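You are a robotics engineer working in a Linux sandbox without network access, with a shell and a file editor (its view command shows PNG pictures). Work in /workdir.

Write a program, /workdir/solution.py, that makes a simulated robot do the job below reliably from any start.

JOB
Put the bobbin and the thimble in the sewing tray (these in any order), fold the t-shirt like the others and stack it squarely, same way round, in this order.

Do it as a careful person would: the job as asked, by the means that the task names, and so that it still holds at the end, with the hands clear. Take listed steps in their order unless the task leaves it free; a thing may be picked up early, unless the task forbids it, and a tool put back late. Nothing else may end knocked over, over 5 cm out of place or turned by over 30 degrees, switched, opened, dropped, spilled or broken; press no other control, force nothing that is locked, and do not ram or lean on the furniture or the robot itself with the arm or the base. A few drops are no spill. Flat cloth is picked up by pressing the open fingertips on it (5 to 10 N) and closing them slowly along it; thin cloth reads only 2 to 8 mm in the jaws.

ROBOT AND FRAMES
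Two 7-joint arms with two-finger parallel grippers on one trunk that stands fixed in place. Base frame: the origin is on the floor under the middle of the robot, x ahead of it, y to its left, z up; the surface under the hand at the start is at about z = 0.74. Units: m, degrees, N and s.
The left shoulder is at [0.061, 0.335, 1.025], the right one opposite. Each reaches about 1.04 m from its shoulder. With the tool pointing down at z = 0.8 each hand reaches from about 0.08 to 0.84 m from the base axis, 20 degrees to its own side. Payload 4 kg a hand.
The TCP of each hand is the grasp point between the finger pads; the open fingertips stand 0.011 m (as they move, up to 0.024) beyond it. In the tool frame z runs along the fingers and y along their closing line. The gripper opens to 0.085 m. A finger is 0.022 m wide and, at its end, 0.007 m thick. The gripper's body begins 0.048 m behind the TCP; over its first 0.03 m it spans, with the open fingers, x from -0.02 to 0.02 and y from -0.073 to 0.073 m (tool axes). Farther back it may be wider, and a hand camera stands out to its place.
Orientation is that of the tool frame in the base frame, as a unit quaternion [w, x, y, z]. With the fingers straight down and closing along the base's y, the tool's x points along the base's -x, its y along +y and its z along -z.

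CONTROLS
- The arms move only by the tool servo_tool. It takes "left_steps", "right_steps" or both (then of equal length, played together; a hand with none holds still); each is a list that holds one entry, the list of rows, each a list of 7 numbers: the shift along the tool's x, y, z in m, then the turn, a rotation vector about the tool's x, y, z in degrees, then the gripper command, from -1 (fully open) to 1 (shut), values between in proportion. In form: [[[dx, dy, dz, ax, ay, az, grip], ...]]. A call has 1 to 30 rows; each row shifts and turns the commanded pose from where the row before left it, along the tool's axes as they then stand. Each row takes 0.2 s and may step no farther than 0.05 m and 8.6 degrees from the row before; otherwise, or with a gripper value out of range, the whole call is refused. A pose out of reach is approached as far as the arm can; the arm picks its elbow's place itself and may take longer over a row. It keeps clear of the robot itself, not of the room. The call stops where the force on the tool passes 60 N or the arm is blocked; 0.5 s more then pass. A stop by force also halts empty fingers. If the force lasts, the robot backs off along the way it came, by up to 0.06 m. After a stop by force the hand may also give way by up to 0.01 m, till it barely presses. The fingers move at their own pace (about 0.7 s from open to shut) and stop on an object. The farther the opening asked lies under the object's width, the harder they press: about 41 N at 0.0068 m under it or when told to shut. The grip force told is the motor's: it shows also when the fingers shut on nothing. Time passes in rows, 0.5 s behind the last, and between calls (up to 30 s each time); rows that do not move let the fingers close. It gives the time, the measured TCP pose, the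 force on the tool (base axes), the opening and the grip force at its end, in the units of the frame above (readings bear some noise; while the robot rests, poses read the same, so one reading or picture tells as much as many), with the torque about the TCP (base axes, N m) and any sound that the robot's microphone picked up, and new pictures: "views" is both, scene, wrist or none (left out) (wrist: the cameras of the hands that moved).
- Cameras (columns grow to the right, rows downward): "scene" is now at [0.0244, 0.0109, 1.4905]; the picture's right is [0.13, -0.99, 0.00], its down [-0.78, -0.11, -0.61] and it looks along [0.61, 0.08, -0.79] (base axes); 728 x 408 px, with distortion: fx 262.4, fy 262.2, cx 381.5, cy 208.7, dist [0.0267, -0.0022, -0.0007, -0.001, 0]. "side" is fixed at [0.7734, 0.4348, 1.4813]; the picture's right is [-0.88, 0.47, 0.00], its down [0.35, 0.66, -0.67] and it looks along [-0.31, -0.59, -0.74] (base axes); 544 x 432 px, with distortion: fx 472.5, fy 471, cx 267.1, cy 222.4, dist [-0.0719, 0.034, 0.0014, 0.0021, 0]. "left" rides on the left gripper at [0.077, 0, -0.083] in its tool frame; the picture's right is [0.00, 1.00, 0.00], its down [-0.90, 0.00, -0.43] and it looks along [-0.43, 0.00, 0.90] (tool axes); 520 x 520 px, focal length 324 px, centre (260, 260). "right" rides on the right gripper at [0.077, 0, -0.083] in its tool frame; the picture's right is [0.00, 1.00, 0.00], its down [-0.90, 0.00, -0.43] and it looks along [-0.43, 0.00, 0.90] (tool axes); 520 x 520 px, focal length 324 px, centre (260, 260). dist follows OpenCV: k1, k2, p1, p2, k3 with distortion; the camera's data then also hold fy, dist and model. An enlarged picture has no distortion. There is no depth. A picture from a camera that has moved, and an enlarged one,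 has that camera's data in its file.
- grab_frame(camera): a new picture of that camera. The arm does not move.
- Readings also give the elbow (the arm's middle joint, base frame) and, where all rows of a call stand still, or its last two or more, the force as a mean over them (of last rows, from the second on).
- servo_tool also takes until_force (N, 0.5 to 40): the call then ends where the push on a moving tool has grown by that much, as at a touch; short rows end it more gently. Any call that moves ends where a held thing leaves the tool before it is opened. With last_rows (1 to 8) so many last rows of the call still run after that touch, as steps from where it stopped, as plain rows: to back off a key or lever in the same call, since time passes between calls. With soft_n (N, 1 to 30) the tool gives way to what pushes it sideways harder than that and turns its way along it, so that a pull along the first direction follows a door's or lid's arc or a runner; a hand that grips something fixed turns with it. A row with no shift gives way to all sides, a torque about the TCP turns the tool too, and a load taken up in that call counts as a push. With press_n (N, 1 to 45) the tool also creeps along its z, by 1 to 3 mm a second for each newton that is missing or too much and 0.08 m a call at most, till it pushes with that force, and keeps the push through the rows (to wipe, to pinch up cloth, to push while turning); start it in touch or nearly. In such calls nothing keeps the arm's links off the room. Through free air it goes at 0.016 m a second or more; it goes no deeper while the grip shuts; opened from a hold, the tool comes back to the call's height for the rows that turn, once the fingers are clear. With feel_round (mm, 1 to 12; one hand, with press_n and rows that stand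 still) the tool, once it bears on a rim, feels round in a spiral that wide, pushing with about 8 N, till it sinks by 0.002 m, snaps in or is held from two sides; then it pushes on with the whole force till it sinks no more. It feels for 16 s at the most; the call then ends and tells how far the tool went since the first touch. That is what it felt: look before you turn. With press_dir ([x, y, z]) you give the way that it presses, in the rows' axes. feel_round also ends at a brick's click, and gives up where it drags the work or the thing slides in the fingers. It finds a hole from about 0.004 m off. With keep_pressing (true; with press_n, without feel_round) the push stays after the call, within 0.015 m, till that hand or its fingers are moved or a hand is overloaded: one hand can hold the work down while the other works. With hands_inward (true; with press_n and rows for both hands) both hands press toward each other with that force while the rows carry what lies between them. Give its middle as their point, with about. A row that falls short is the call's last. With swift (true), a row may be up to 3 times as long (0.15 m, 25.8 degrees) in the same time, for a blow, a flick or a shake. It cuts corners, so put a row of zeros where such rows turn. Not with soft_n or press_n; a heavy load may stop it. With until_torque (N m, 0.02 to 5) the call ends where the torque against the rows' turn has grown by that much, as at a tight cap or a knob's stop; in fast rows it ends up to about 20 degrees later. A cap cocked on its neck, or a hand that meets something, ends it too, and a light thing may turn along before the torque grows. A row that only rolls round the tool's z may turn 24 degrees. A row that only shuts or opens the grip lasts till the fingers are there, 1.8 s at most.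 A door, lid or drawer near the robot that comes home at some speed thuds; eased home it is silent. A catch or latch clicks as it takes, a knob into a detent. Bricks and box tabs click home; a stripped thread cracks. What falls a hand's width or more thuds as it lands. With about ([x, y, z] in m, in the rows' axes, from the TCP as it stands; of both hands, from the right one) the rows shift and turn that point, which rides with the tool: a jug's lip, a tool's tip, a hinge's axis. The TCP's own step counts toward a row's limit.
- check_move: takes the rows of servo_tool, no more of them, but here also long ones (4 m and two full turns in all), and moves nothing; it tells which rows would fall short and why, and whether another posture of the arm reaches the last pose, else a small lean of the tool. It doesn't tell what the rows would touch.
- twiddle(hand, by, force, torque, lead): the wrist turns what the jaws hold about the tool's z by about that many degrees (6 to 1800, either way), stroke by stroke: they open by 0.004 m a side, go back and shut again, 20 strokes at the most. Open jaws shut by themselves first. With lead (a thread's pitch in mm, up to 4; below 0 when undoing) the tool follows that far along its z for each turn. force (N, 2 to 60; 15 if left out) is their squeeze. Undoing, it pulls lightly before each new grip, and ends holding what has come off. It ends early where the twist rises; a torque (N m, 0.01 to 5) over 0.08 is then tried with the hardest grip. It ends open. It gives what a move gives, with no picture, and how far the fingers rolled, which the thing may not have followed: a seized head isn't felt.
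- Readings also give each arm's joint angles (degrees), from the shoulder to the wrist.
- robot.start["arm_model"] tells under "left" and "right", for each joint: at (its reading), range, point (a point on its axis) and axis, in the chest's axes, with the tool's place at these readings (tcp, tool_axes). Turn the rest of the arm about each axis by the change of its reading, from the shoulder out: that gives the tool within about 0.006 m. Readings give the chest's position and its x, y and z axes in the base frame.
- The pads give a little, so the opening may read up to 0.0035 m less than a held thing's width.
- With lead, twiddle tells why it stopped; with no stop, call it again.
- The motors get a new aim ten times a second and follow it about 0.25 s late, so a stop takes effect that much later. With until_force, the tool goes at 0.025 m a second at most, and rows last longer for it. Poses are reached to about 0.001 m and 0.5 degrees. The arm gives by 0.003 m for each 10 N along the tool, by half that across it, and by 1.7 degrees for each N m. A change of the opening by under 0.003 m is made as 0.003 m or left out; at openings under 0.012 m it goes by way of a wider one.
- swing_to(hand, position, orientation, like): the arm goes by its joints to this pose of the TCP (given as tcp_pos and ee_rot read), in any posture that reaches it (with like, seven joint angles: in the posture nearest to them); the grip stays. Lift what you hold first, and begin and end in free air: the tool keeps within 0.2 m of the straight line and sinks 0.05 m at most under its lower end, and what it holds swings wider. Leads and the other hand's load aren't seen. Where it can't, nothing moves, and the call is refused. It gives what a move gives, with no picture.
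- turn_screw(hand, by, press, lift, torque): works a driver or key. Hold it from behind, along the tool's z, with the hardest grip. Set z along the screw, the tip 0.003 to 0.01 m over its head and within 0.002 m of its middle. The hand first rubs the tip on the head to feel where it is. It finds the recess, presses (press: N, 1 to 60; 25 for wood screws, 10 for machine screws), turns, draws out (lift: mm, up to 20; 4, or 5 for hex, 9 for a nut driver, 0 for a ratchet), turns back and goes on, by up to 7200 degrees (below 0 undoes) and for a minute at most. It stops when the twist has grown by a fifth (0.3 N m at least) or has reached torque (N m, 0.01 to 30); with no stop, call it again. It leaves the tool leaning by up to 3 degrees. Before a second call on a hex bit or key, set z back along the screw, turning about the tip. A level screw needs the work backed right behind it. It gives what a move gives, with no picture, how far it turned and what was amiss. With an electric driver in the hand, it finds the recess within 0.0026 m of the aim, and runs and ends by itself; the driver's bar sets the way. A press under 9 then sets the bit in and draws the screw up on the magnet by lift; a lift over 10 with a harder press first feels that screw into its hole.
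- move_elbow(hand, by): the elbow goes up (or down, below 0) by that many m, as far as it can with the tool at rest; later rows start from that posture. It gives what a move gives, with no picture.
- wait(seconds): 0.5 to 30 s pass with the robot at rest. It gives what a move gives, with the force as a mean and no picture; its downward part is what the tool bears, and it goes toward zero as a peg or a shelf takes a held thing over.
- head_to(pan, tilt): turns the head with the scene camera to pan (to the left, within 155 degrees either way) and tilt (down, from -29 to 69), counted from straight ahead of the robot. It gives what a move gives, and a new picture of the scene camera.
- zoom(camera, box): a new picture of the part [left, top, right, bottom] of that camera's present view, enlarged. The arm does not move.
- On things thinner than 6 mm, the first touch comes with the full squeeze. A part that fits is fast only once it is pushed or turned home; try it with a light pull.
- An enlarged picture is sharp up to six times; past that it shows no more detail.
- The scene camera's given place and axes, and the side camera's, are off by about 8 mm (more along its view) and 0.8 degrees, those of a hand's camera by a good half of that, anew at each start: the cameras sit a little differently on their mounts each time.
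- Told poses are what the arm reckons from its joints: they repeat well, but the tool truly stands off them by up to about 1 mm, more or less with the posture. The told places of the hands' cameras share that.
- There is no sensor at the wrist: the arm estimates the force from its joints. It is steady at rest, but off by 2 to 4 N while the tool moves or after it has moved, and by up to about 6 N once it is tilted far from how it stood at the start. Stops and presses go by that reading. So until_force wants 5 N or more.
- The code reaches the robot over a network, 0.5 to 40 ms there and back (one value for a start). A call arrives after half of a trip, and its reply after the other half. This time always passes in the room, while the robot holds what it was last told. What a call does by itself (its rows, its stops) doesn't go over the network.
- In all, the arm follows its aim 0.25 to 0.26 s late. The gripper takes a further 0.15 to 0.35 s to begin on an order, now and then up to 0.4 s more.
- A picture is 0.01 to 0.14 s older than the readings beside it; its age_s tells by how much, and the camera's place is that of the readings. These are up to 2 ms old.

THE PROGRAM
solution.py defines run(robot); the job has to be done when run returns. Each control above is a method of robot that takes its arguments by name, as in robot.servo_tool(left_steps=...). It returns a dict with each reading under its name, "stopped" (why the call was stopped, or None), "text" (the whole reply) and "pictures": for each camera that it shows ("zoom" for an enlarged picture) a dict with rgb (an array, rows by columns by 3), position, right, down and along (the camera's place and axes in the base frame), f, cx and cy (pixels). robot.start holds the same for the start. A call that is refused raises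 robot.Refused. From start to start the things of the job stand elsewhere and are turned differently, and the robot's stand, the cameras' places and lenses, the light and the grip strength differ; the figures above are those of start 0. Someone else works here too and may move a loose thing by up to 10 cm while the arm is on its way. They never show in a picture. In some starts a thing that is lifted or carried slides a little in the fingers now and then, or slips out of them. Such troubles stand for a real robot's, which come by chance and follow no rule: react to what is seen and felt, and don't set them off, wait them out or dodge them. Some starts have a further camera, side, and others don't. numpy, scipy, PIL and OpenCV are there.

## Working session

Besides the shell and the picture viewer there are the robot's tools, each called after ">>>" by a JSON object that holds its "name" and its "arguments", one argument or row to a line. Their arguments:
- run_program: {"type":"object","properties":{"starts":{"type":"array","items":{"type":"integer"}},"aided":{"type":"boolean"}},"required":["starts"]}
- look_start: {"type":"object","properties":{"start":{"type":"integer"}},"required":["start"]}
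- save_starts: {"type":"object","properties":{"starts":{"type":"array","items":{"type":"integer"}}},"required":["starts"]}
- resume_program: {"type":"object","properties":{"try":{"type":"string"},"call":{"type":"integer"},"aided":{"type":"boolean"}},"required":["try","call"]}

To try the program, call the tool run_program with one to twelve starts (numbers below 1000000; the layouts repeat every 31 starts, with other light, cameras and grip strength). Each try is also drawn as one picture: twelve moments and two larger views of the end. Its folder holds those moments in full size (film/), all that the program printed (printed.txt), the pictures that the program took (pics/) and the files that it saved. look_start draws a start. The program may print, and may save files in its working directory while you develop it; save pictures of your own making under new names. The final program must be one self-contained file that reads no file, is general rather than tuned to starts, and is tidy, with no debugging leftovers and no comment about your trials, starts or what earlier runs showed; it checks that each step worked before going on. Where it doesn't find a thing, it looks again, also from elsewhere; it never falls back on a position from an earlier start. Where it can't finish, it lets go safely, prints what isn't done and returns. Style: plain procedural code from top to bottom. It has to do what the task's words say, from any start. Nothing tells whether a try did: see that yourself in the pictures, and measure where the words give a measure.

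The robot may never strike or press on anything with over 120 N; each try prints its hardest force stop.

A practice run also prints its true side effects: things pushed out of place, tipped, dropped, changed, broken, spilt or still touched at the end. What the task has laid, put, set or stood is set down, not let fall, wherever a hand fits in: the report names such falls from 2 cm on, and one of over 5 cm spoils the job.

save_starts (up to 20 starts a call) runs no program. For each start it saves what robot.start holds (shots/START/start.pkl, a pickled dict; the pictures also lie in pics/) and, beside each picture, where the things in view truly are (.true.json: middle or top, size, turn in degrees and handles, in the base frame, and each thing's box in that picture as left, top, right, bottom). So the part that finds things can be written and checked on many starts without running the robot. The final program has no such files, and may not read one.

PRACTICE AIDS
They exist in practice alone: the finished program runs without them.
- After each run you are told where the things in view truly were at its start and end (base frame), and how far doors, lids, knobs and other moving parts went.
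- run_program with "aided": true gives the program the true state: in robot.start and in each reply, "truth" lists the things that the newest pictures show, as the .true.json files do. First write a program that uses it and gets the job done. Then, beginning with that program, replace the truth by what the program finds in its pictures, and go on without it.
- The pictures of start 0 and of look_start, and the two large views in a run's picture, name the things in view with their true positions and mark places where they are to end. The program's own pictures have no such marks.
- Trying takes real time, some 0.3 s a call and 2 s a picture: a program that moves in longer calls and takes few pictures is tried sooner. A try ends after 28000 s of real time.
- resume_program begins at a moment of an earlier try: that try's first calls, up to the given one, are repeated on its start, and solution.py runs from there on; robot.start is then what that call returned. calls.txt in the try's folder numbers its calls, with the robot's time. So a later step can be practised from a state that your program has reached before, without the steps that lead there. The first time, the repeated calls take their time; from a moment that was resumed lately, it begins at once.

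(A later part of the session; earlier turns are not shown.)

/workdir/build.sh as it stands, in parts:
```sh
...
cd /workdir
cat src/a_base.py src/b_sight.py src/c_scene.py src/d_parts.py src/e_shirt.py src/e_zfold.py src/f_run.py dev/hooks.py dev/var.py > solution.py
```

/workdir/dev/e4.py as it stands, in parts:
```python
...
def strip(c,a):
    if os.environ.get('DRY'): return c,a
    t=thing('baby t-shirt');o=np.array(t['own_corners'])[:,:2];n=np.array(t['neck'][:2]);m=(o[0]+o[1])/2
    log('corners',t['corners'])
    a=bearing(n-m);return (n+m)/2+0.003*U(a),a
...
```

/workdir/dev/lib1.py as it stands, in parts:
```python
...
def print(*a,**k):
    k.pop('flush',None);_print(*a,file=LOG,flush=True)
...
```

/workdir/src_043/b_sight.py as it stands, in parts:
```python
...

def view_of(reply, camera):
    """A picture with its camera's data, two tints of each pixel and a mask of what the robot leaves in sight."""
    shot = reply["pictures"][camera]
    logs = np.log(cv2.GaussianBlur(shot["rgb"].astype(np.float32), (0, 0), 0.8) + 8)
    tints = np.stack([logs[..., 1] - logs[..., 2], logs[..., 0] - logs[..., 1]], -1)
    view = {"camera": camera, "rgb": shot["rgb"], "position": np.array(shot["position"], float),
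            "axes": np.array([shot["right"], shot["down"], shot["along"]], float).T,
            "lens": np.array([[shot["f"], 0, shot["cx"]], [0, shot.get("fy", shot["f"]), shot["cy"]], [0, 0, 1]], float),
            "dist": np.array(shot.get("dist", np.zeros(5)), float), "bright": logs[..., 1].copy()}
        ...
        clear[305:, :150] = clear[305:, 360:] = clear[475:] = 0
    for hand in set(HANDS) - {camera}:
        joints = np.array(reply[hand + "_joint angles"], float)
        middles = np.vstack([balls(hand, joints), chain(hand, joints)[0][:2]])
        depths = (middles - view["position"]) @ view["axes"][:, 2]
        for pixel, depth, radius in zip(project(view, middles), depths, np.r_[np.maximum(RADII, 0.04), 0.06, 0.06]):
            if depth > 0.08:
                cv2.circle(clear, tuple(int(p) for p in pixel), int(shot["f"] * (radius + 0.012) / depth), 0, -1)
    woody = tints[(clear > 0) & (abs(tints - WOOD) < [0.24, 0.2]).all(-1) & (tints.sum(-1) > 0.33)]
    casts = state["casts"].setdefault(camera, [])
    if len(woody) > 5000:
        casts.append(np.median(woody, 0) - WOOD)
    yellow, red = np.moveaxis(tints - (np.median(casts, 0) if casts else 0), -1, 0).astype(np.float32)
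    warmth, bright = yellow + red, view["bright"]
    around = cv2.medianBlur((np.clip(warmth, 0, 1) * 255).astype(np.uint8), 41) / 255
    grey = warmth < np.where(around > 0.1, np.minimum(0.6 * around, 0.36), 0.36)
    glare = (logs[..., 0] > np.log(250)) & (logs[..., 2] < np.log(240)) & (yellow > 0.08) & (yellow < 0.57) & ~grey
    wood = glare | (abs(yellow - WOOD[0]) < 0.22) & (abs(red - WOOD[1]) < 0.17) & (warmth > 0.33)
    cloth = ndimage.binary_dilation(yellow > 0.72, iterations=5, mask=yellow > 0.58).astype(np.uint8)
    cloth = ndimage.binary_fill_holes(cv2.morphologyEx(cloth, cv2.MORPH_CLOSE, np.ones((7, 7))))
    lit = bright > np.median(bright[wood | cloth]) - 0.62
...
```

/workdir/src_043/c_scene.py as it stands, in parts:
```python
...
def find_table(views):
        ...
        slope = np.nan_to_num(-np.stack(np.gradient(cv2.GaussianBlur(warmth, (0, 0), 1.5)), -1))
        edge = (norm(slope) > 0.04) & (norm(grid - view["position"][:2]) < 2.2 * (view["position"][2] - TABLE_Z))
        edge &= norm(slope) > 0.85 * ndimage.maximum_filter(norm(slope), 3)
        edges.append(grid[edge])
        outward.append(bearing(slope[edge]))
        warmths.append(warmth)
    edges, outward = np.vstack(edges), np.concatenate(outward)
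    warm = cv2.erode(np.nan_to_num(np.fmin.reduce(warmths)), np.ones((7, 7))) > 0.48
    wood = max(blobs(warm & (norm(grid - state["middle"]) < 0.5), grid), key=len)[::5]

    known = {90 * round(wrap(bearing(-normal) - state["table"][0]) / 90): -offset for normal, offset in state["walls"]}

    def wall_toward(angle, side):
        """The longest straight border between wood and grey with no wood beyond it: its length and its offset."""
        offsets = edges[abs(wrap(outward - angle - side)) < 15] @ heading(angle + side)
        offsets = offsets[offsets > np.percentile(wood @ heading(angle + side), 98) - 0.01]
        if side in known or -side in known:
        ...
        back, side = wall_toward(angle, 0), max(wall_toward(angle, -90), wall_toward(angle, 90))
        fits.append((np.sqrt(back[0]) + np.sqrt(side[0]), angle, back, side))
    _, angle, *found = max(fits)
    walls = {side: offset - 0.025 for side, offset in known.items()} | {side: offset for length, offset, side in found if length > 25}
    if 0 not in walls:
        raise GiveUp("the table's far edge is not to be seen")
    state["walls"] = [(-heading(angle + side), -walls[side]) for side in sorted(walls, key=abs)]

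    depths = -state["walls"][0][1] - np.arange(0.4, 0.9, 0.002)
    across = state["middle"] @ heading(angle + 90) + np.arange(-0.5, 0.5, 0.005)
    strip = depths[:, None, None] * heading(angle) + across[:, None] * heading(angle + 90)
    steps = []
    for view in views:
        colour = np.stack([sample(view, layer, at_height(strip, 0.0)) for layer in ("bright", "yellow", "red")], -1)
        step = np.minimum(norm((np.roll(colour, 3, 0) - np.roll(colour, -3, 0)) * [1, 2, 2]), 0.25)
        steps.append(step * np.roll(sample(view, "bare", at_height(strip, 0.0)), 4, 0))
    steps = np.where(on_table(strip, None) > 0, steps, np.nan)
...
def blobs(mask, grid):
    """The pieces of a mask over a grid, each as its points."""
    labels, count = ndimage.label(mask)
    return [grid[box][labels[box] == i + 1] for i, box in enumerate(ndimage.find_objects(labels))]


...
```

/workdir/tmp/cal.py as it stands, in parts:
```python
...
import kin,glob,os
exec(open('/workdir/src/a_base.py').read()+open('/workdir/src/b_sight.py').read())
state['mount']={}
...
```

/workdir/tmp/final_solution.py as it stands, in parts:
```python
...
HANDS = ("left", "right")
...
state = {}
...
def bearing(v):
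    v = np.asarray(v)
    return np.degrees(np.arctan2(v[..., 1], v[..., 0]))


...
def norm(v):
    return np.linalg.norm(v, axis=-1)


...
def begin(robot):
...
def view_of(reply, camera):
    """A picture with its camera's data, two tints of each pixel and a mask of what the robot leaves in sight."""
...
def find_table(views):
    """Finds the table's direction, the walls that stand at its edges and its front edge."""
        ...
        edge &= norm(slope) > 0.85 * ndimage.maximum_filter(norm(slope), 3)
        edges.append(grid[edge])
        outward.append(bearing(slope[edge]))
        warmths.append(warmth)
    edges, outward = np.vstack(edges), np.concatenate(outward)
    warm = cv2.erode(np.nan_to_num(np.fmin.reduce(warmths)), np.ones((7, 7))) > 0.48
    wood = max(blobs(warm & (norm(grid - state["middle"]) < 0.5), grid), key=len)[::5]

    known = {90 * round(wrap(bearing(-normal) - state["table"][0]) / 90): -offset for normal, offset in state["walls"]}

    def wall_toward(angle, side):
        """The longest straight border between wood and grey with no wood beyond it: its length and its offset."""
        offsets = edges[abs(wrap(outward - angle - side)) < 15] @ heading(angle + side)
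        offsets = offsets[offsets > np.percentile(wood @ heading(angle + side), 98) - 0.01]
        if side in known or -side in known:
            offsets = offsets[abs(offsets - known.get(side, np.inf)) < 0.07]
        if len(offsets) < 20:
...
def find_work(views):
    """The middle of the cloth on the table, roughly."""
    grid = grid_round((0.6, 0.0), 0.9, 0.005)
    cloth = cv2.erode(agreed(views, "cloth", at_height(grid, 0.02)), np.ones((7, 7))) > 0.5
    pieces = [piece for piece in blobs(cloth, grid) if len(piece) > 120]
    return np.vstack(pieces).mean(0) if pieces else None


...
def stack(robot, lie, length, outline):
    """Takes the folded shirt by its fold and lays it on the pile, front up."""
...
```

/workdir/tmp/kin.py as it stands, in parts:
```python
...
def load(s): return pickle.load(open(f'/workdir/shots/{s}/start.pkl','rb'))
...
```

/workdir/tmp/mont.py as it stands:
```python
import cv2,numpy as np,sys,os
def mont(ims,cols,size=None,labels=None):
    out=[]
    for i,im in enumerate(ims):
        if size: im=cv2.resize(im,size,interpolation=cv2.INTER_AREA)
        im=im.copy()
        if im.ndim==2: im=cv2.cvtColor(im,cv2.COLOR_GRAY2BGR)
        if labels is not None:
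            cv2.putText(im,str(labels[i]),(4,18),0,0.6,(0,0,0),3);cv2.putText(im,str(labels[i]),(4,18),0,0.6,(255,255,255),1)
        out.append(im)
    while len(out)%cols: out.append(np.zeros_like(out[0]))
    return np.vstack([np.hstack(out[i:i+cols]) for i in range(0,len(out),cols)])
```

```bash
cd /workdir && cat tmp/tab2.py; cat > tmp/tab3.py <<'EOF'
import sys,os,pickle,glob,time
os.environ['DRY']='1'
sys.path.insert(0,'/workdir')
import numpy as np
src=''.join(open('/workdir/src/%s.py'%n).read() for n in 'a_base b_sight c_scene'.split())+open('/workdir/dev/hooks.py').read()
exec(src)
class R: pass
ss=[int(x) for x in sys.argv[1:]] or sorted(int(d.split('/')[-1]) for d in glob.glob('/workdir/shots/*'))
for s in ss:
    r=R();r.start=pickle.load(open('/workdir/shots/%d/start.pkl'%s,'rb'));state.clear();begin(r)
    views=[view_of(r.start,c) for c in ('scene',)+HANDS]
    state['middle']=find_work(views)
    try:
        find_table(views);print(s,s%31,'mid',state['middle'],'ang %.1f front %.3f'%state['table'],[('%.0f'%bearing(-n),'%.3f'%-o) for n,o in state['walls']],'casts',[np.round(c[0],2).tolist() if c else None for c in state['casts'].values()])
    except GiveUp as e: print(s,e)
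EOF
python3 tmp/tab3.py
```

```text
import json,glob,pickle,numpy as np
for s in range(31):
    th={}
    for f in glob.glob(f'shots/{s}/pics/*.true.json'):
        for t in json.load(open(f))['things']:
            th.setdefault(t['name'],[]).append(t)
    d=pickle.load(open(f'shots/{s}/start.pkl','rb'))
    t=th['baby t-shirt'][0]
    o=np.array(t['own_corners']); v=o[2]-o[1]
    print(s,'heapyaw %.0f'%np.degrees(np.arctan2(v[1],v[0])),d['left_tcp_pos'],d['right_tcp_pos'],d['head pan, tilt'],[ {k:v for k,v in x.items() if k not in('box','name')} for x in th.get('folded baby t-shirt',[])[:1]], d['right_ee_rot'])
0 0 mid [ 0.734 -0.21 ] ang -0.4 front 0.401 [('-0', '1.037'), ('-90', '0.479')] casts [[-0.04, 0.05], [-0.06, -0.01], [-0.05, 0.03]]
1 1 mid [ 0.542 -0.218] ang -0.9 front 0.304 [('-1', '0.942'), ('-91', '0.509')] casts [[-0.09, -0.03], [-0.04, -0.0], [-0.02, 0.01]]
2 2 mid [ 0.51  -0.276] ang -0.5 front 0.194 [('-0', '0.824'), ('-90', '0.491')] casts [[-0.0, -0.06], [-0.02, -0.0], [-0.0, -0.03]]
3 3 mid [ 0.49  -0.285] ang -0.7 front 0.199 [('-1', '0.855'), ('-91', '0.508')] casts [[0.02, 0.03], [0.02, -0.02], [0.05, 0.03]]
4 4 mid [ 0.649 -0.286] ang 0.7 front 0.401 [('1', '1.035'), ('-89', '0.546')] casts [[-0.1, -0.04], [-0.06, -0.03], [-0.08, -0.04]]
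5 5 mid [ 0.594 -0.29 ] ang -1.0 front 0.249 [('-1', '0.907'), ('-91', '0.522')] casts [[-0.03, -0.03], [-0.03, -0.03], [0.01, 0.0]]
6 6 mid [ 0.749 -0.367] ang 0.4 front 0.400 [('0', '1.050'), ('-90', '0.604')] casts [[-0.03, -0.03], [0.04, 0.05], [0.04, 0.01]]
7 7 mid [ 0.577 -0.284] ang 0.8 front 0.350 [('1', '1.014'), ('-89', '0.546')] casts [[-0.06, -0.02], [0.02, -0.0], [0.07, 0.04]]
8 8 mid [ 0.725 -0.325] ang 0.4 front 0.441 [('0', '1.101'), ('-90', '0.586')] casts [[-0.04, 0.02], [-0.03, 0.02], [-0.03, 0.02]]
9 9 mid [ 0.647 -0.266] ang 0.2 front 0.346 [('0', '0.992'), ('-90', '0.494')] casts [[0.02, 0.04], [0.02, 0.04], [0.03, 0.02]]
10 10 mid [ 0.624 -0.496] ang 0.5 front 0.342 [('0', '0.992'), ('-90', '0.755')] casts [[0.01, 0.02], [-0.02, 0.01], [-0.01, 0.01]]
11 11 mid [ 0.562 -0.239] ang 0.5 front 0.294 [('0', '0.928'), ('-90', '0.490')] casts [[-0.01, -0.04], [-0.0, 0.0], [-0.01, -0.02]]
12 12 mid [ 0.641 -0.328] ang 0.4 front 0.396 [('0', '1.026'), ('-90', '0.597')] casts [[-0.08, -0.02], [-0.09, -0.04], [-0.07, -0.02]]
13 13 mid [ 0.491 -0.287] ang 0.2 front 0.195 [('0', '0.835'), ('-90', '0.506')] casts [[-0.05, -0.05], [-0.04, -0.05], [-0.03, -0.06]]
14 14 mid [0.723 0.367] ang 45.4 front 0.486 [('45', '1.146'), ('-45', '0.492')] casts [[-0.06, 0.03], [0.1, 0.18], [-0.1, -0.01]]
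15 15 mid [ 0.659 -0.206] ang 0.6 front 0.400 [('1', '1.062'), ('-89', '0.591')] casts [[-0.02, -0.0], [-0.04, -0.02], [-0.0, -0.01]]
16 16 mid [ 0.614 -0.393] ang -0.1 front 0.356 [('-0', '1.008'), ('-90', '0.646')] casts [[-0.01, 0.03], [0.01, 0.03], [-0.0, 0.0]]
17 17 mid [ 0.611 -0.26 ] ang 1.5 front 0.289 [('1', '0.943'), ('-89', '0.507')] casts [[0.03, 0.01], [-0.03, -0.03], [0.02, 0.0]]
18 18 mid [ 0.57  -0.286] ang -2.2 front 0.379 [('-2', '0.939'), ('-92', '0.524')] casts [[0.01, -0.02], [-0.04, -0.05], [0.03, 0.01]]
19 19 mid [ 0.503 -0.325] ang 0.6 front 0.251 [('1', '0.905'), ('-89', '0.534')] casts [[-0.01, -0.07], [0.02, -0.04], [0.01, -0.04]]
20 20 mid [ 0.493 -0.276] ang 0.8 front 0.249 [('1', '0.883'), ('-89', '0.538')] casts [[0.05, 0.0], [0.06, 0.03], [0.06, 0.02]]
21 21 mid [ 0.551 -0.293] ang -0.5 front 0.256 [('-1', '0.902'), ('-91', '0.513')] casts [[-0.05, -0.05], [-0.07, -0.06], [-0.04, -0.04]]
22 22 mid [ 0.638 -0.359] ang -0.4 front 0.405 [('-0', '1.069'), ('-90', '0.586')] casts [[-0.05, -0.01], [-0.09, -0.05], [-0.04, -0.08]]
23 23 mid [ 0.688 -0.298] ang -0.4 front 0.398 [('-0', '1.024'), ('-90', '0.524')] casts [[-0.06, 0.0], [-0.03, 0.08], [-0.04, 0.01]]
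24 24 mid [ 0.592 -0.33 ] ang -0.1 front 0.244 [('-0', '0.890'), ('-90', '0.575')] casts [[-0.02, -0.03], [-0.01, -0.03], [-0.02, -0.07]]
25 25 mid [ 0.628 -0.251] ang -0.3 front 0.396 [('-0', '1.050'), ('-90', '0.501')] casts [[0.04, 0.03], [0.02, -0.06], [-0.0, -0.05]]
26 26 mid [ 0.548 -0.221] ang -0.9 front 0.296 [('-1', '0.948'), ('-91', '0.488')] casts [[0.05, 0.02], [0.06, 0.05], [0.08, 0.04]]
27 27 mid [ 0.677 -0.258] ang -0.4 front 0.402 [('-0', '1.022'), ('-90', '0.486')] casts [[-0.06, -0.09], [-0.06, -0.09], [-0.05, -0.07]]
28 28 mid [ 0.592 -0.368] ang 1.1 front 0.246 [('1', '0.928'), ('-89', '0.669')] casts [[-0.01, -0.0], [0.01, 0.03], [0.01, -0.03]]
29 29 mid [ 0.578 -0.246] ang -1.1 front 0.291 [('-1', '0.947'), ('-91', '0.485')] casts [[-0.07, -0.03], [-0.1, -0.08], [-0.04, -0.05]]
30 30 mid [ 0.67  -0.271] ang 1.0 front 0.388 [('1', '1.032'), ('-89', '0.502')] casts [[0.01, 0.01], [-0.04, -0.06], [-0.01, -0.03]]
55 24 mid [ 0.583 -0.294] ang 1.2 front 0.239 [('1', '0.889'), ('-89', '0.541')] casts [[0.06, 0.04], [0.06, 0.02], [0.07, 0.05]]
86 24 mid [ 0.588 -0.323] ang 1.2 front 0.224 [('1', '0.852'), ('-89', '0.545')] casts [[-0.04, -0.07], [-0.06, -0.03], [0.03, -0.04]]
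117 24 mid [ 0.597 -0.309] ang 0.6 front 0.260 [('1', '0.900'), ('-89', '0.526')] casts [[0.02, 0.08], [-0.03, -0.0], [0.0, -0.01]]
148 24 mid [ 0.588 -0.293] ang 1.0 front 0.255 [('1', '0.899'), ('-89', '0.533')] casts [[-0.01, -0.03], [-0.05, -0.06], [0.0, -0.01]]
179 24 mid [ 0.595 -0.321] ang 0.6 front 0.246 [('1', '0.886'), ('-89', '0.541')] casts [[-0.0, 0.01], [0.01, 0.01], [-0.02, -0.04]]
210 24 mid [ 0.554 -0.175] ang -1.1 front 0.250 [('-1', '0.888'), ('-91', '0.546')] casts [[-0.07, -0.06], [-0.04, -0.01], [-0.06, -0.04]]
241 24 mid [ 0.582 -0.297] ang 0.5 front 0.242 [('0', '0.888'), ('-90', '0.533')] casts [[0.03, 0.01], [0.08, 0.04], [0.06, -0.02]]
272 24 mid [ 0.588 -0.308] ang -1.7 front 0.249 [('-2', '0.905'), ('-92', '0.518')] casts [[0.01, -0.03], [-0.04, -0.06], [0.05, 0.02]]
303 24 mid [ 0.563 -0.218] ang 1.4 front 0.245 [('1', '0.891'), ('-89', '0.562')] casts [[-0.02, -0.03], [-0.03, -0.03], [0.02, 0.03]]
334 24 mid [ 0.584 -0.299] ang -1.2 front 0.247 [('-1', '0.877'), ('-91', '0.523')] casts [[-0.01, -0.0], [-0.02, 0.0], [-0.02, -0.01]]
365 24 mid [ 0.593 -0.32 ] ang -0.3 front 0.244 [('-0', '0.900'), ('-90', '0.539')] casts [[-0.0, -0.0], [-0.01, -0.04], [0.04, 0.05]]
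646 26 mid [ 0.619 -0.222] ang 7.7 front 0.255 [('8', '0.949'), ('98', '0.161')] casts [[-0.02, -0.02], [0.0, -0.0], [-0.2, 0.06]]
700 18 mid [ 0.565 -0.294] ang 1.0 front 0.296 [('1', '0.912'), ('-89', '0.546')] casts [[-0.03, -0.03], [-0.05, -0.04], [-0.02, -0.02]]
701 19 mid [ 0.493 -0.333] ang 0.5 front 0.244 [('0', '0.872'), ('-90', '0.531')] casts [[0.01, -0.03], [0.06, 0.02], [0.06, 0.02]]
702 20 mid [ 0.487 -0.275] ang -0.5 front 0.238 [('-0', '0.886'), ('-90', '0.542')] casts [[-0.03, -0.04], [0.03, 0.06], [-0.01, -0.02]]
703 21 mid [ 0.554 -0.297] ang 0.3 front 0.249 [('0', '0.903'), ('-90', '0.550')] casts [[0.01, -0.0], [-0.01, 0.0], [0.01, -0.04]]
704 22 mid [ 0.638 -0.364] ang 0.3 front 0.400 [('0', '1.068'), ('-90', '0.585')] casts [[-0.06, -0.06], [-0.05, -0.02], [-0.05, -0.06]]
705 23 mid [ 0.694 -0.299] ang -0.3 front 0.396 [('-0', '1.034'), ('-90', '0.542')] casts [[-0.07, 0.02], [-0.07, 0.01], [-0.05, -0.01]]
706 24 mid [ 0.57  -0.238] ang -0.1 front 0.256 [('-0', '0.896'), ('-90', '0.531')] casts [[0.1, 0.01], [0.08, 0.02], [0.12, 0.04]]
707 25 mid [ 0.623 -0.25 ] ang -0.8 front 0.152 [('-1', '1.012'), ('-91', '0.475')] casts [[-0.08, -0.02], [-0.09, -0.01], [-0.06, -0.02]]
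708 26 mid [ 0.555 -0.22 ] ang 0.4 front 0.292 [('0', '0.958'), ('-90', '0.489')] casts [[-0.02, -0.01], [-0.03, 0.01], [-0.01, 0.03]]
709 27 mid [ 0.681 -0.256] ang 0.4 front 0.397 [('0', '1.039'), ('-90', '0.498')] casts [[0.02, 0.01], [0.01, -0.0], [-0.01, -0.02]]
710 28 mid [ 0.584 -0.375] ang -0.7 front 0.255 [('-1', '0.897'), ('-91', '0.622')] casts [[0.02, -0.03], [0.01, -0.01], [0.03, -0.04]]
711 29 mid [ 0.575 -0.237] ang -0.4 front 0.301 [('-0', '0.941'), ('-90', '0.484')] casts [[0.05, 0.02], [0.06, 0.04], [0.06, 0.03]]
712 30 mid [ 0.682 -0.261] ang 2.6 front 0.403 [('3', '1.079'), ('93', '0.225')] casts [[-0.07, -0.05], [-0.04, -0.03], [-0.02, -0.03]]
713 0 mid [ 0.74  -0.218] ang 0.6 front 0.398 [('1', '1.072'), ('-89', '0.489')] casts [[-0.05, -0.03], [-0.04, -0.06], [-0.03, -0.03]]
714 1 mid [ 0.534 -0.224] ang 0.2 front 0.275 [('0', '0.923'), ('-90', '0.508')] casts [[-0.04, 0.02], [-0.01, 0.03], [0.01, 0.04]]
715 2 mid [ 0.528 -0.265] ang 0.4 front 0.212 [('0', '0.848'), ('-90', '0.502')] casts [[-0.05, -0.07], [-0.03, -0.04], [-0.01, -0.05]]
716 3 mid [ 0.494 -0.276] ang 0.3 front 0.212 [('0', '0.864'), ('-90', '0.496')] casts [[0.07, 0.01], [0.05, 0.0], [0.07, 0.02]]
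717 4 mid [ 0.652 -0.289] ang 1.1 front 0.392 [('1', '1.044'), ('-89', '0.574')] casts [[-0.03, 0.01], [-0.05, -0.04], [-0.01, -0.0]]
718 5 mid [ 0.585 -0.3  ] ang -0.6 front 0.235 [('-1', '0.869'), ('-91', '0.534')] casts [[0.03, 0.05], [-0.01, 0.02], [-0.02, -0.04]]
```

```bash
cd /workdir && cat > tmp/tab4.py <<'EOF'
import sys,os,pickle,glob,time
os.environ['DRY']='1'
sys.path.insert(0,'/workdir/tmp')
from mont import mont
import numpy as np
src=''.join(open('/workdir/src/%s.py'%n).read() for n in 'a_base b_sight c_scene'.split())+open('/workdir/dev/hooks.py').read()
exec(src)
class R: pass
rows=[]
for s in map(int,sys.argv[1:]):
    r=R();r.start=pickle.load(open('/workdir/shots/%d/start.pkl'%s,'rb'));state.clear();begin(r)
    views=[view_of(r.start,c) for c in ('scene',)+HANDS]
    row=[]
    for v in views:
        im=v['rgb'][...,::-1].copy();h=260;row.append(cv2.resize(im,(im.shape[1]*h//im.shape[0],h)))
    v=views[0];k=np.zeros(v['rgb'].shape,np.uint8);k[v['bare']>0.5]=(60,100,160);k[v['cloth']>0.5]=(0,255,255);k[v['metal']>0.5]=(200,200,200);row.append(cv2.resize(k,(im.shape[1]*0+464,260)))
    rows.append(np.hstack([cv2.resize(x,(464 if i in(0,3) else 260,260)) for i,x in enumerate(row)]))
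cv2.imwrite('/workdir/tmp/a.png',np.vstack(rows))
EOF
python3 tmp/tab4.py 646 712 14 210 706
```

```text
(no output)
```

View /workdir/tmp/a.png

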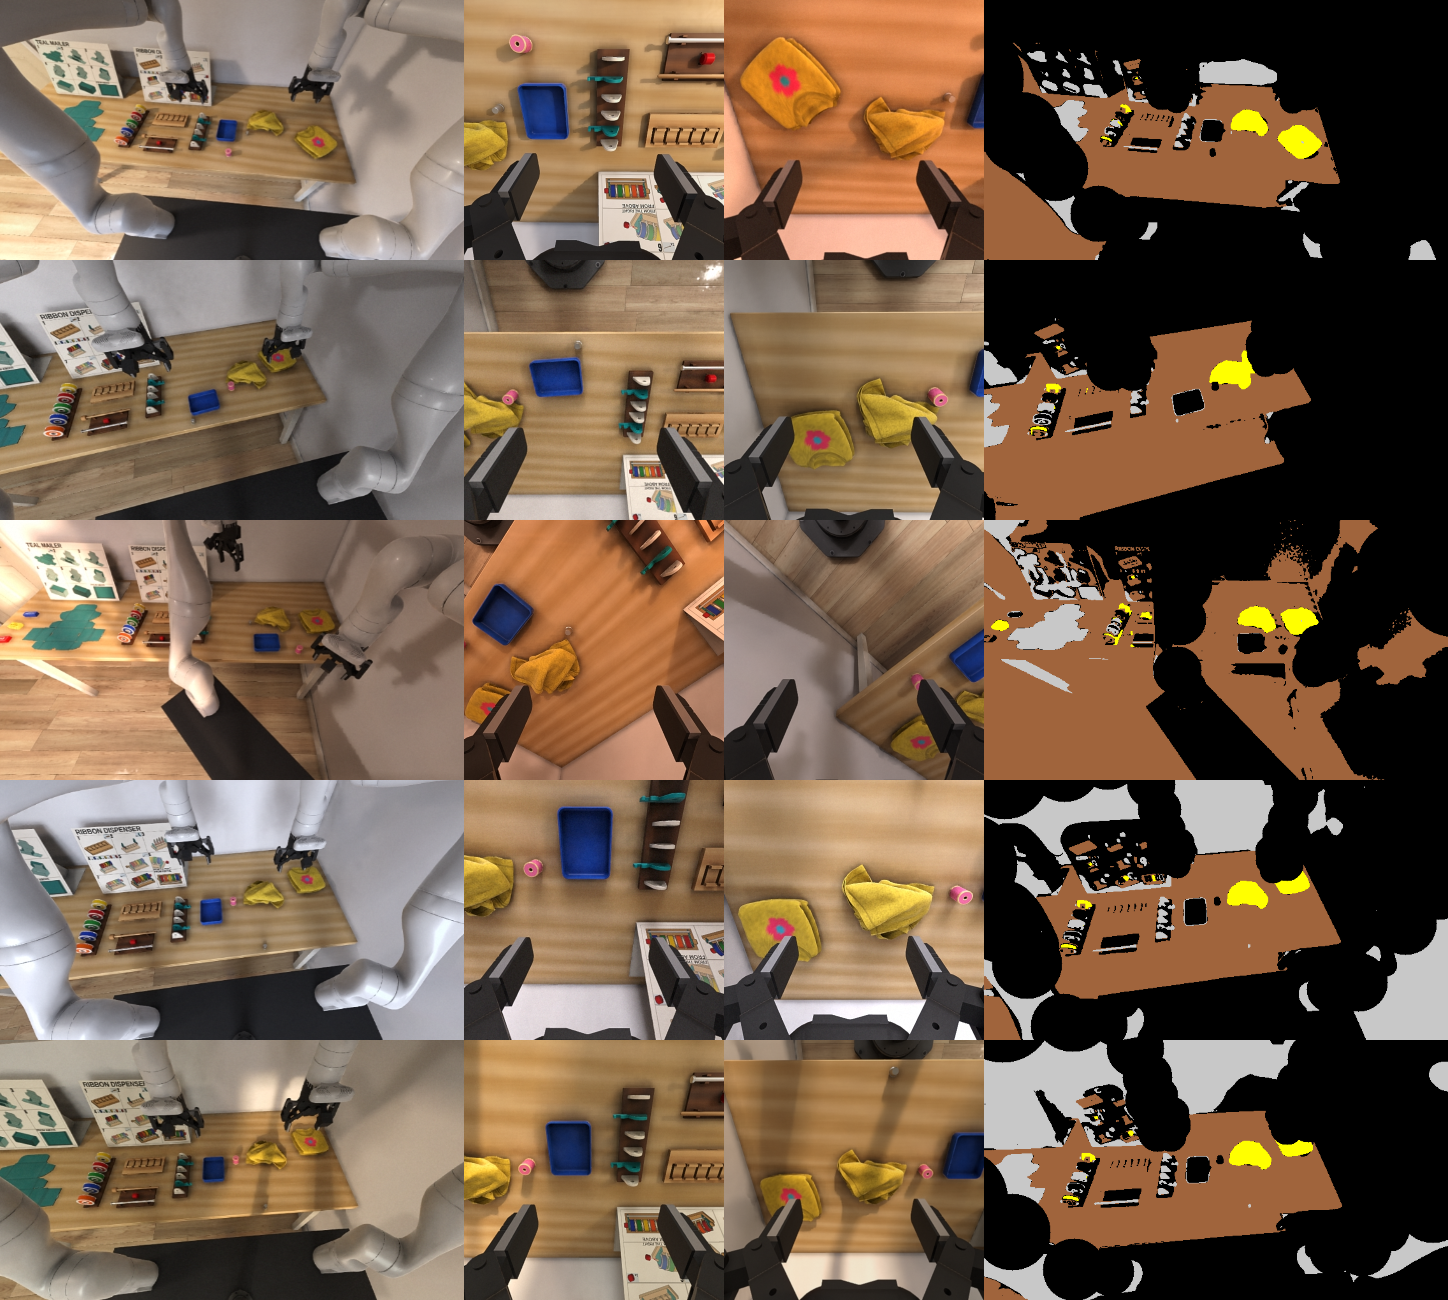

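```bash
cd /workdir && cat > tmp/cast.py <<'EOF'
import sys,glob,cv2,numpy as np
from scipy import ndimage
def mode(f):
    im=cv2.imread(f)[...,::-1];logs=np.log(cv2.GaussianBlur(im.astype(np.float32),(0,0),0.8)+8)
    t=np.stack([logs[...,1]-logs[...,2],logs[...,0]-logs[...,1]],-1)[:300].reshape(-1,2)
    t=t[(t.sum(1)>0.33)]
    H,a,b=np.histogram2d(t[:,0],t[:,1],[np.arange(-0.2,1.2,0.02),np.arange(-0.2,1.0,0.02)]);H=ndimage.gaussian_filter(H,1.5);i,j=np.unravel_index(H.argmax(),H.shape)
    return round(a[i]+0.01,2),round(b[j]+0.01,2),int(np.median(im[:300]))
for d in sys.argv[1:]:
    print(d)
    for cam in('left','right','scene'):
        print('  ',cam,' '.join('%s:%.2f,%.2f(%d)'%((f.split('/')[-1][:3],)+mode(f)) for f in sorted(glob.glob(d+'/pics/*_%s.png'%cam))))
EOF
python3 tmp/cast.py runs/045_start646 runs/045_start640; ls -d runs/*_start14
```

```text
runs/045_start646
   left 000:0.35,0.23(125)
   right 000:0.51,0.49(122) 005:0.51,0.49(127) 009:0.49,0.47(139) 013:0.23,0.33(132) 016:0.53,0.49(117) 020:0.55,0.51(116) 024:0.53,0.51(109) 028:0.49,0.47(102) 033:0.49,0.47(102) 038:0.47,0.47(106) 045:0.49,0.47(119) 051:0.43,0.45(110) 052:0.41,0.45(95) 063:0.49,0.47(119)
   scene 000:0.39,0.25(135) 006:0.39,0.25(126)
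runs/045_start640
   left 000:0.29,0.21(123) 005:0.33,0.23(128) 008:0.31,0.21(142) 012:0.29,0.21(130) 055:0.31,0.21(107) 071:0.31,0.21(112)
   right 000:0.31,0.23(123) 016:0.31,0.23(127) 020:0.27,0.21(152) 024:0.29,0.23(144) 028:0.31,0.23(111) 032:0.33,0.25(132) 036:0.31,0.23(129) 040:0.29,0.23(143) 041:0.29,0.23(137) 059:0.29,0.23(137) 075:0.27,0.21(138) 079:0.29,0.23(135) 105:0.27,0.21(129) 108:0.29,0.23(127) 130:0.29,0.23(125) 133:0.31,0.23(116) 147:0.27,0.21(119) 149:0.27,0.21(120) 171:0.29,0.23(132) 173:0.29,0.23(135) 175:0.33,0.25(141) 177:0.31,0.23(142) 187:0.27,0.21(130) 189:0.29,0.23(119) 222:0.31,0.23(122) 224:0.31,0.23(139) 227:0.31,0.23(141) 229:0.31,0.23(133)
   scene 000:0.29,0.21(134) 017:0.29,0.21(140)
runs/003_start14
runs/028_start14
```

```bash
cd /workdir && cp -r src src_048 && python3 - <<'EOF'
p='src/b_sight.py';s=open(p).read()
old=s[s.index("    woody = tints[(clear > 0)"):s.index("    yellow, red = np.moveaxis(tints")]
new='''    casts = state["casts"].setdefault(camera, [])
    casts += cast_of(tints[clear > 0])
'''
s=s.replace(old,new)
s=s.replace('''def view_of(reply, camera):''','''def cast_of(tints):
    """A list with the camera's colour cast, or an empty one. Wood is the warmest common tint, cloth aside."""
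    tints = tints[(abs(tints - WOOD) < 0.5).all(-1) & (abs((tints - WOOD) @ [1, -1]) < 0.25) & (tints.sum(-1) > 0.33)]
    if len(tints) < 5000:
        return []
    counts, yellows, reds = np.histogram2d(*tints.T, 50, WOOD[:, None] + [-0.5, 0.5])
    counts = ndimage.gaussian_filter(counts, 2.0)
    rows, columns = np.nonzero((counts == ndimage.maximum_filter(counts, 7)) & (counts > 0.25 * counts.max()))
    warmest = max(np.c_[yellows[rows], reds[columns]], key=sum)
    return [np.median(tints[(abs(tints - warmest) < [0.2, 0.16]).all(-1)], 0) - WOOD]


def view_of(reply, camera):''')
open(p,'w').write(s)
EOF
python3 tmp/tab3.py > tmp/tab_new.txt; cut -c1-170 tmp/tab_new.txt | awk '{print}' | egrep "^(14|646|712|707|18|210|706|23|27) "
cat > tmp/cast2.py <<'EOF'
import sys,glob,cv2,numpy as np
from scipy import ndimage
WOOD=np.array([0.35,0.24])
s=open('/workdir/src/b_sight.py').read();exec(s[s.index('def cast_of'):s.index('def view_of')])
def both(f):
    im=cv2.imread(f)[...,::-1];logs=np.log(cv2.GaussianBlur(im.astype(np.float32),(0,0),0.8)+8)
    t=np.stack([logs[...,1]-logs[...,2],logs[...,0]-logs[...,1]],-1);c=np.ones(t.shape[:2],bool);c[305:,:150]=c[305:,360:]=c[475:]=0;t=t[c]
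    w=t[(abs(t-WOOD)<[0.24,0.2]).all(-1)&(t.sum(-1)>0.33)]
    n=cast_of(t)
    return (np.median(w,0)-WOOD if len(w)>5000 else np.nan*WOOD),(n[0] if n else np.nan*WOOD)
for d in sorted(glob.glob('/workdir/runs/04[345]_*'))+['/workdir/runs/028_start14']:
    for cam in('left','right'):
        fs=sorted(glob.glob(d+'/pics/*_%s.png'%cam))[:10];r=np.array([both(f) for f in fs])
        dif=np.nanmax(abs(r[:,0]-r[:,1]));sp=np.nanmax(abs(r[:,1]-np.nanmedian(r[:,1],0)))
        if dif>0.03 or sp>0.07: print(d[-12:],cam,'old',np.nanmedian(r[:,0],0).round(2),'new',np.nanmedian(r[:,1],0).round(2),'maxdif %.2f spread %.2f'%(dif,sp))
EOF
python3 tmp/cast2.py
```

```text
14 14 mid [0.724 0.366] ang 45.3 front 0.487 [('45', '1.147'), ('-45', '0.491')] casts [[-0.06, 0.02], [0.17, 0.22], [-0.1, -0.01]]
18 18 mid [ 0.57  -0.286] ang -2.2 front 0.379 [('-2', '0.939'), ('-92', '0.524')] casts [[0.01, -0.02], [-0.04, -0.05], [0.03, 0.01]]
23 23 mid [ 0.688 -0.298] ang -0.4 front 0.398 [('-0', '1.024'), ('-90', '0.524')] casts [[-0.06, 0.0], [-0.03, 0.08], [-0.04, 0.01]]
27 27 mid [ 0.677 -0.258] ang -0.4 front 0.402 [('-0', '1.022'), ('-90', '0.485')] casts [[-0.07, -0.09], [-0.06, -0.09], [-0.05, -0.07]]
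210 24 mid [ 0.554 -0.175] ang -1.1 front 0.250 [('-1', '0.888'), ('-91', '0.546')] casts [[-0.07, -0.06], [-0.04, -0.01], [-0.06, -0.04]]
646 26 mid [ 0.555 -0.206] ang 1.2 front 0.301 [('1', '0.935'), ('-89', '0.481')] casts [[-0.02, -0.02], [0.01, -0.01], [0.17, 0.24]]
706 24 mid [ 0.57  -0.238] ang -0.1 front 0.256 [('-0', '0.896'), ('-90', '0.531')] casts [[0.1, 0.02], [0.09, 0.02], [0.12, 0.05]]
707 25 mid [ 0.623 -0.25 ] ang -0.8 front 0.152 [('-1', '1.012'), ('-91', '0.475')] casts [[-0.09, -0.02], [-0.09, -0.01], [-0.06, -0.02]]
712 30 mid [ 0.682 -0.26 ] ang 2.6 front 0.403 [('3', '1.079'), ('93', '0.225')] casts [[-0.07, -0.05], [-0.04, -0.03], [-0.02, -0.03]]
045_start646 right old [-0.12  0.1 ] new [0.16 0.24] maxdif 0.37 spread 0.05
/028_start14 left old [0.02 0.15] new [0.17 0.22] maxdif 0.32 spread 0.02
/028_start14 right old [-0.01  0.02] new [-0.01  0.02] maxdif 0.00 spread 0.10
```

```bash
cd /workdir && python3 - <<'EOF'
p='src/b_sight.py';s=open(p).read()
old=s[s.index("def cast_of"):s.index("def view_of")]
new='''def cast_of(tints):
    """A list with the camera's colour cast, or an empty one. Wood is the warmest common tint, cloth aside."""
    tints = tints[(abs((tints - WOOD) @ [1, -1]) < 0.25) & (tints.sum(-1) > 0.2)]
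    counts, yellows, reds = np.histogram2d(*tints.T, 50, WOOD[:, None] + [-0.5, 0.5])
    counts = ndimage.gaussian_filter(counts, 2.0)
    rows, columns = np.nonzero((counts == ndimage.maximum_filter(counts, 7)) & (counts > max(0.1 * counts.max(), 150)))
    if not len(rows):
        return []
    warmest = max(np.c_[yellows[rows], reds[columns]], key=sum)
    return [np.median(tints[(abs(tints - warmest) < [0.16, 0.13]).all(-1)], 0) - WOOD]


'''
s=s.replace(old,new);open(p,'w').write(s)
EOF
python3 tmp/cast2.py; python3 tmp/tab3.py > tmp/tab_new2.txt; diff <(sed 's/.*casts//' tmp/tab_new.txt) <(sed 's/.*casts//' tmp/tab_new2.txt) | grep -c '>' ; python3 - <<'EOF'
import re,ast,numpy as np
for a,b in zip(open('/workdir/tmp/tab_new.txt'),open('/workdir/tmp/tab_new2.txt')):
    x,y=[np.array(ast.literal_eval(l.split('casts')[1].strip()),float) for l in (a,b)]
    if abs(x-y).max()>0.025: print(a,b)
EOF
```

```text
044_start642 right old [-0.1  -0.09] new [-0.12 -0.09] maxdif 0.04 spread 0.02
045_start646 right old [-0.12  0.1 ] new [0.16 0.24] maxdif 0.37 spread 0.05
/028_start14 left old [0.02 0.15] new [0.17 0.22] maxdif 0.32 spread 0.01
/028_start14 right old [-0.01  0.02] new [-0.    0.02] maxdif 0.02 spread 0.12
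31
27 27 mid [ 0.677 -0.258] ang -0.4 front 0.402 [('-0', '1.022'), ('-90', '0.485')] casts [[-0.07, -0.09], [-0.06, -0.09], [-0.05, -0.07]]
 27 27 mid [ 0.678 -0.256] ang -0.7 front 0.401 [('-1', '1.023'), ('-91', '0.485')] casts [[-0.14, -0.12], [-0.07, -0.1], [-0.06, -0.07]]
```

```bash
cd /workdir && cat > tmp/tab5.py <<'EOF'
import sys,os,pickle,glob,time
os.environ['DRY']='1'
import numpy as np
src=''.join(open('/workdir/src/%s.py'%n).read() for n in 'a_base b_sight c_scene'.split())+open('/workdir/dev/hooks.py').read()
src=src.replace("    known = {90","    globals().update(DB=(grid,warm,wood,edges,outward))\n    known = {90")
exec(src)
class R: pass
ims=[]
for s in map(int,sys.argv[1:]):
    r=R();r.start=pickle.load(open('/workdir/shots/%d/start.pkl'%s,'rb'));state.clear();begin(r)
    views=[view_of(r.start,c) for c in ('scene',)+HANDS];state['middle']=find_work(views);find_table(views)
    grid,warm,wood,edges,outward=DB;im=np.zeros(warm.shape+(3,),np.uint8);im[warm]=(40,70,110)
    ij=lambda p:tuple(np.round((p-grid[0,0])/0.004).astype(int).T)
    im[ij(wood)]=(0,200,255);im[ij(edges)]=cv2.applyColorMap(((outward%360)/360*255).astype(np.uint8)[:,None],cv2.COLORMAP_HSV)[:,0]
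    ims.append(im[::-1,::-1])
cv2.imwrite('/workdir/tmp/a.png',np.hstack(ims))
EOF
python3 tmp/tab5.py 712 707 18
```

```text
(no output)
```

View /workdir/tmp/a.png

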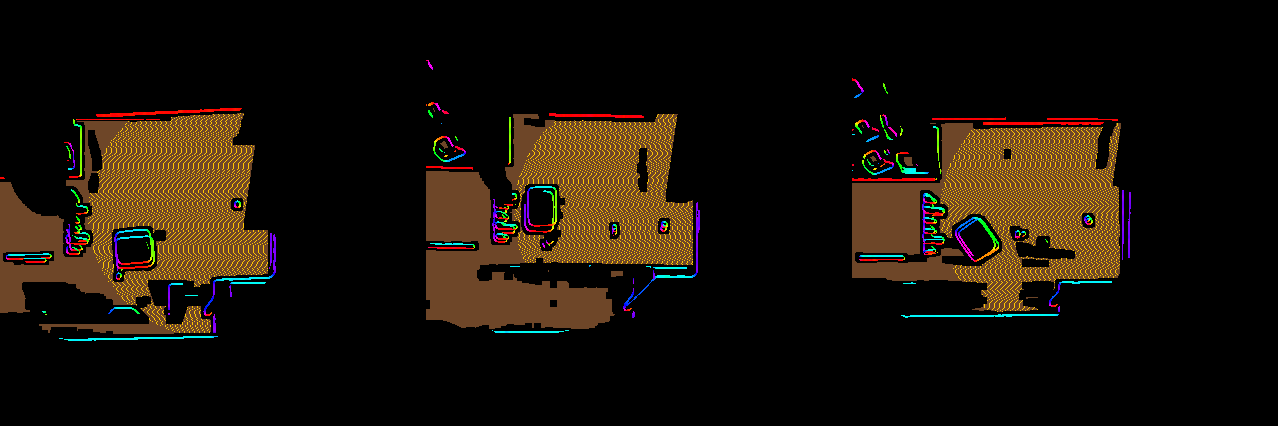

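```bash
cd /workdir && python3 - <<'EOF'
p='src/c_scene.py';s=open(p).read()
s=s.replace('''wood = max(blobs(warm & (norm(grid - state["middle"]) < 0.5), grid), key=len)[::5]''','''wood = max(blobs(warm & (norm(grid - state["middle"]) < 0.8), grid), key=len)[::5]''')
s=s.replace("np.arange(0.4, 0.9, 0.002)","np.arange(0.57, 0.72, 0.002)")
open(p,'w').write(s)
EOF
python3 tmp/tab3.py > tmp/tab_new3.txt; python3 - <<'EOF'
import re,numpy as np
for l in open('/workdir/tmp/tab_new3.txt'):
    m=re.search(r'ang (\S+) front (\S+) (.*) casts',l)
    if not m: print(l);continue
    w=eval(m[3]);a=float(m[1]);f=float(m[2])
    if abs(a)>1.6 or len(w)<2 or abs(float(w[0][1])-f-0.645)>0.035 or int(w[1][0])>0 : print(l[:100])
EOF
```

```text
14 14 mid [0.726 0.365] ang 45.2 front 0.487 [('45', '1.147'), ('-45', '0.490')] casts [[-0.08, -0.0
18 18 mid [ 0.57  -0.286] ang -2.2 front 0.311 [('-2', '0.939'), ('-92', '0.524')] casts [[0.01, -0.
28 28 mid [ 0.592 -0.368] ang 1.1 front 0.246 [('1', '0.928'), ('-89', '0.669')] casts [[-0.01, -0.0
272 24 mid [ 0.588 -0.308] ang -1.7 front 0.249 [('-2', '0.905'), ('-92', '0.518')] casts [[0.01, -0
712 30 mid [ 0.682 -0.26 ] ang 2.6 front 0.403 [('3', '1.079'), ('-87', '0.529')] casts [[-0.08, -0.
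```

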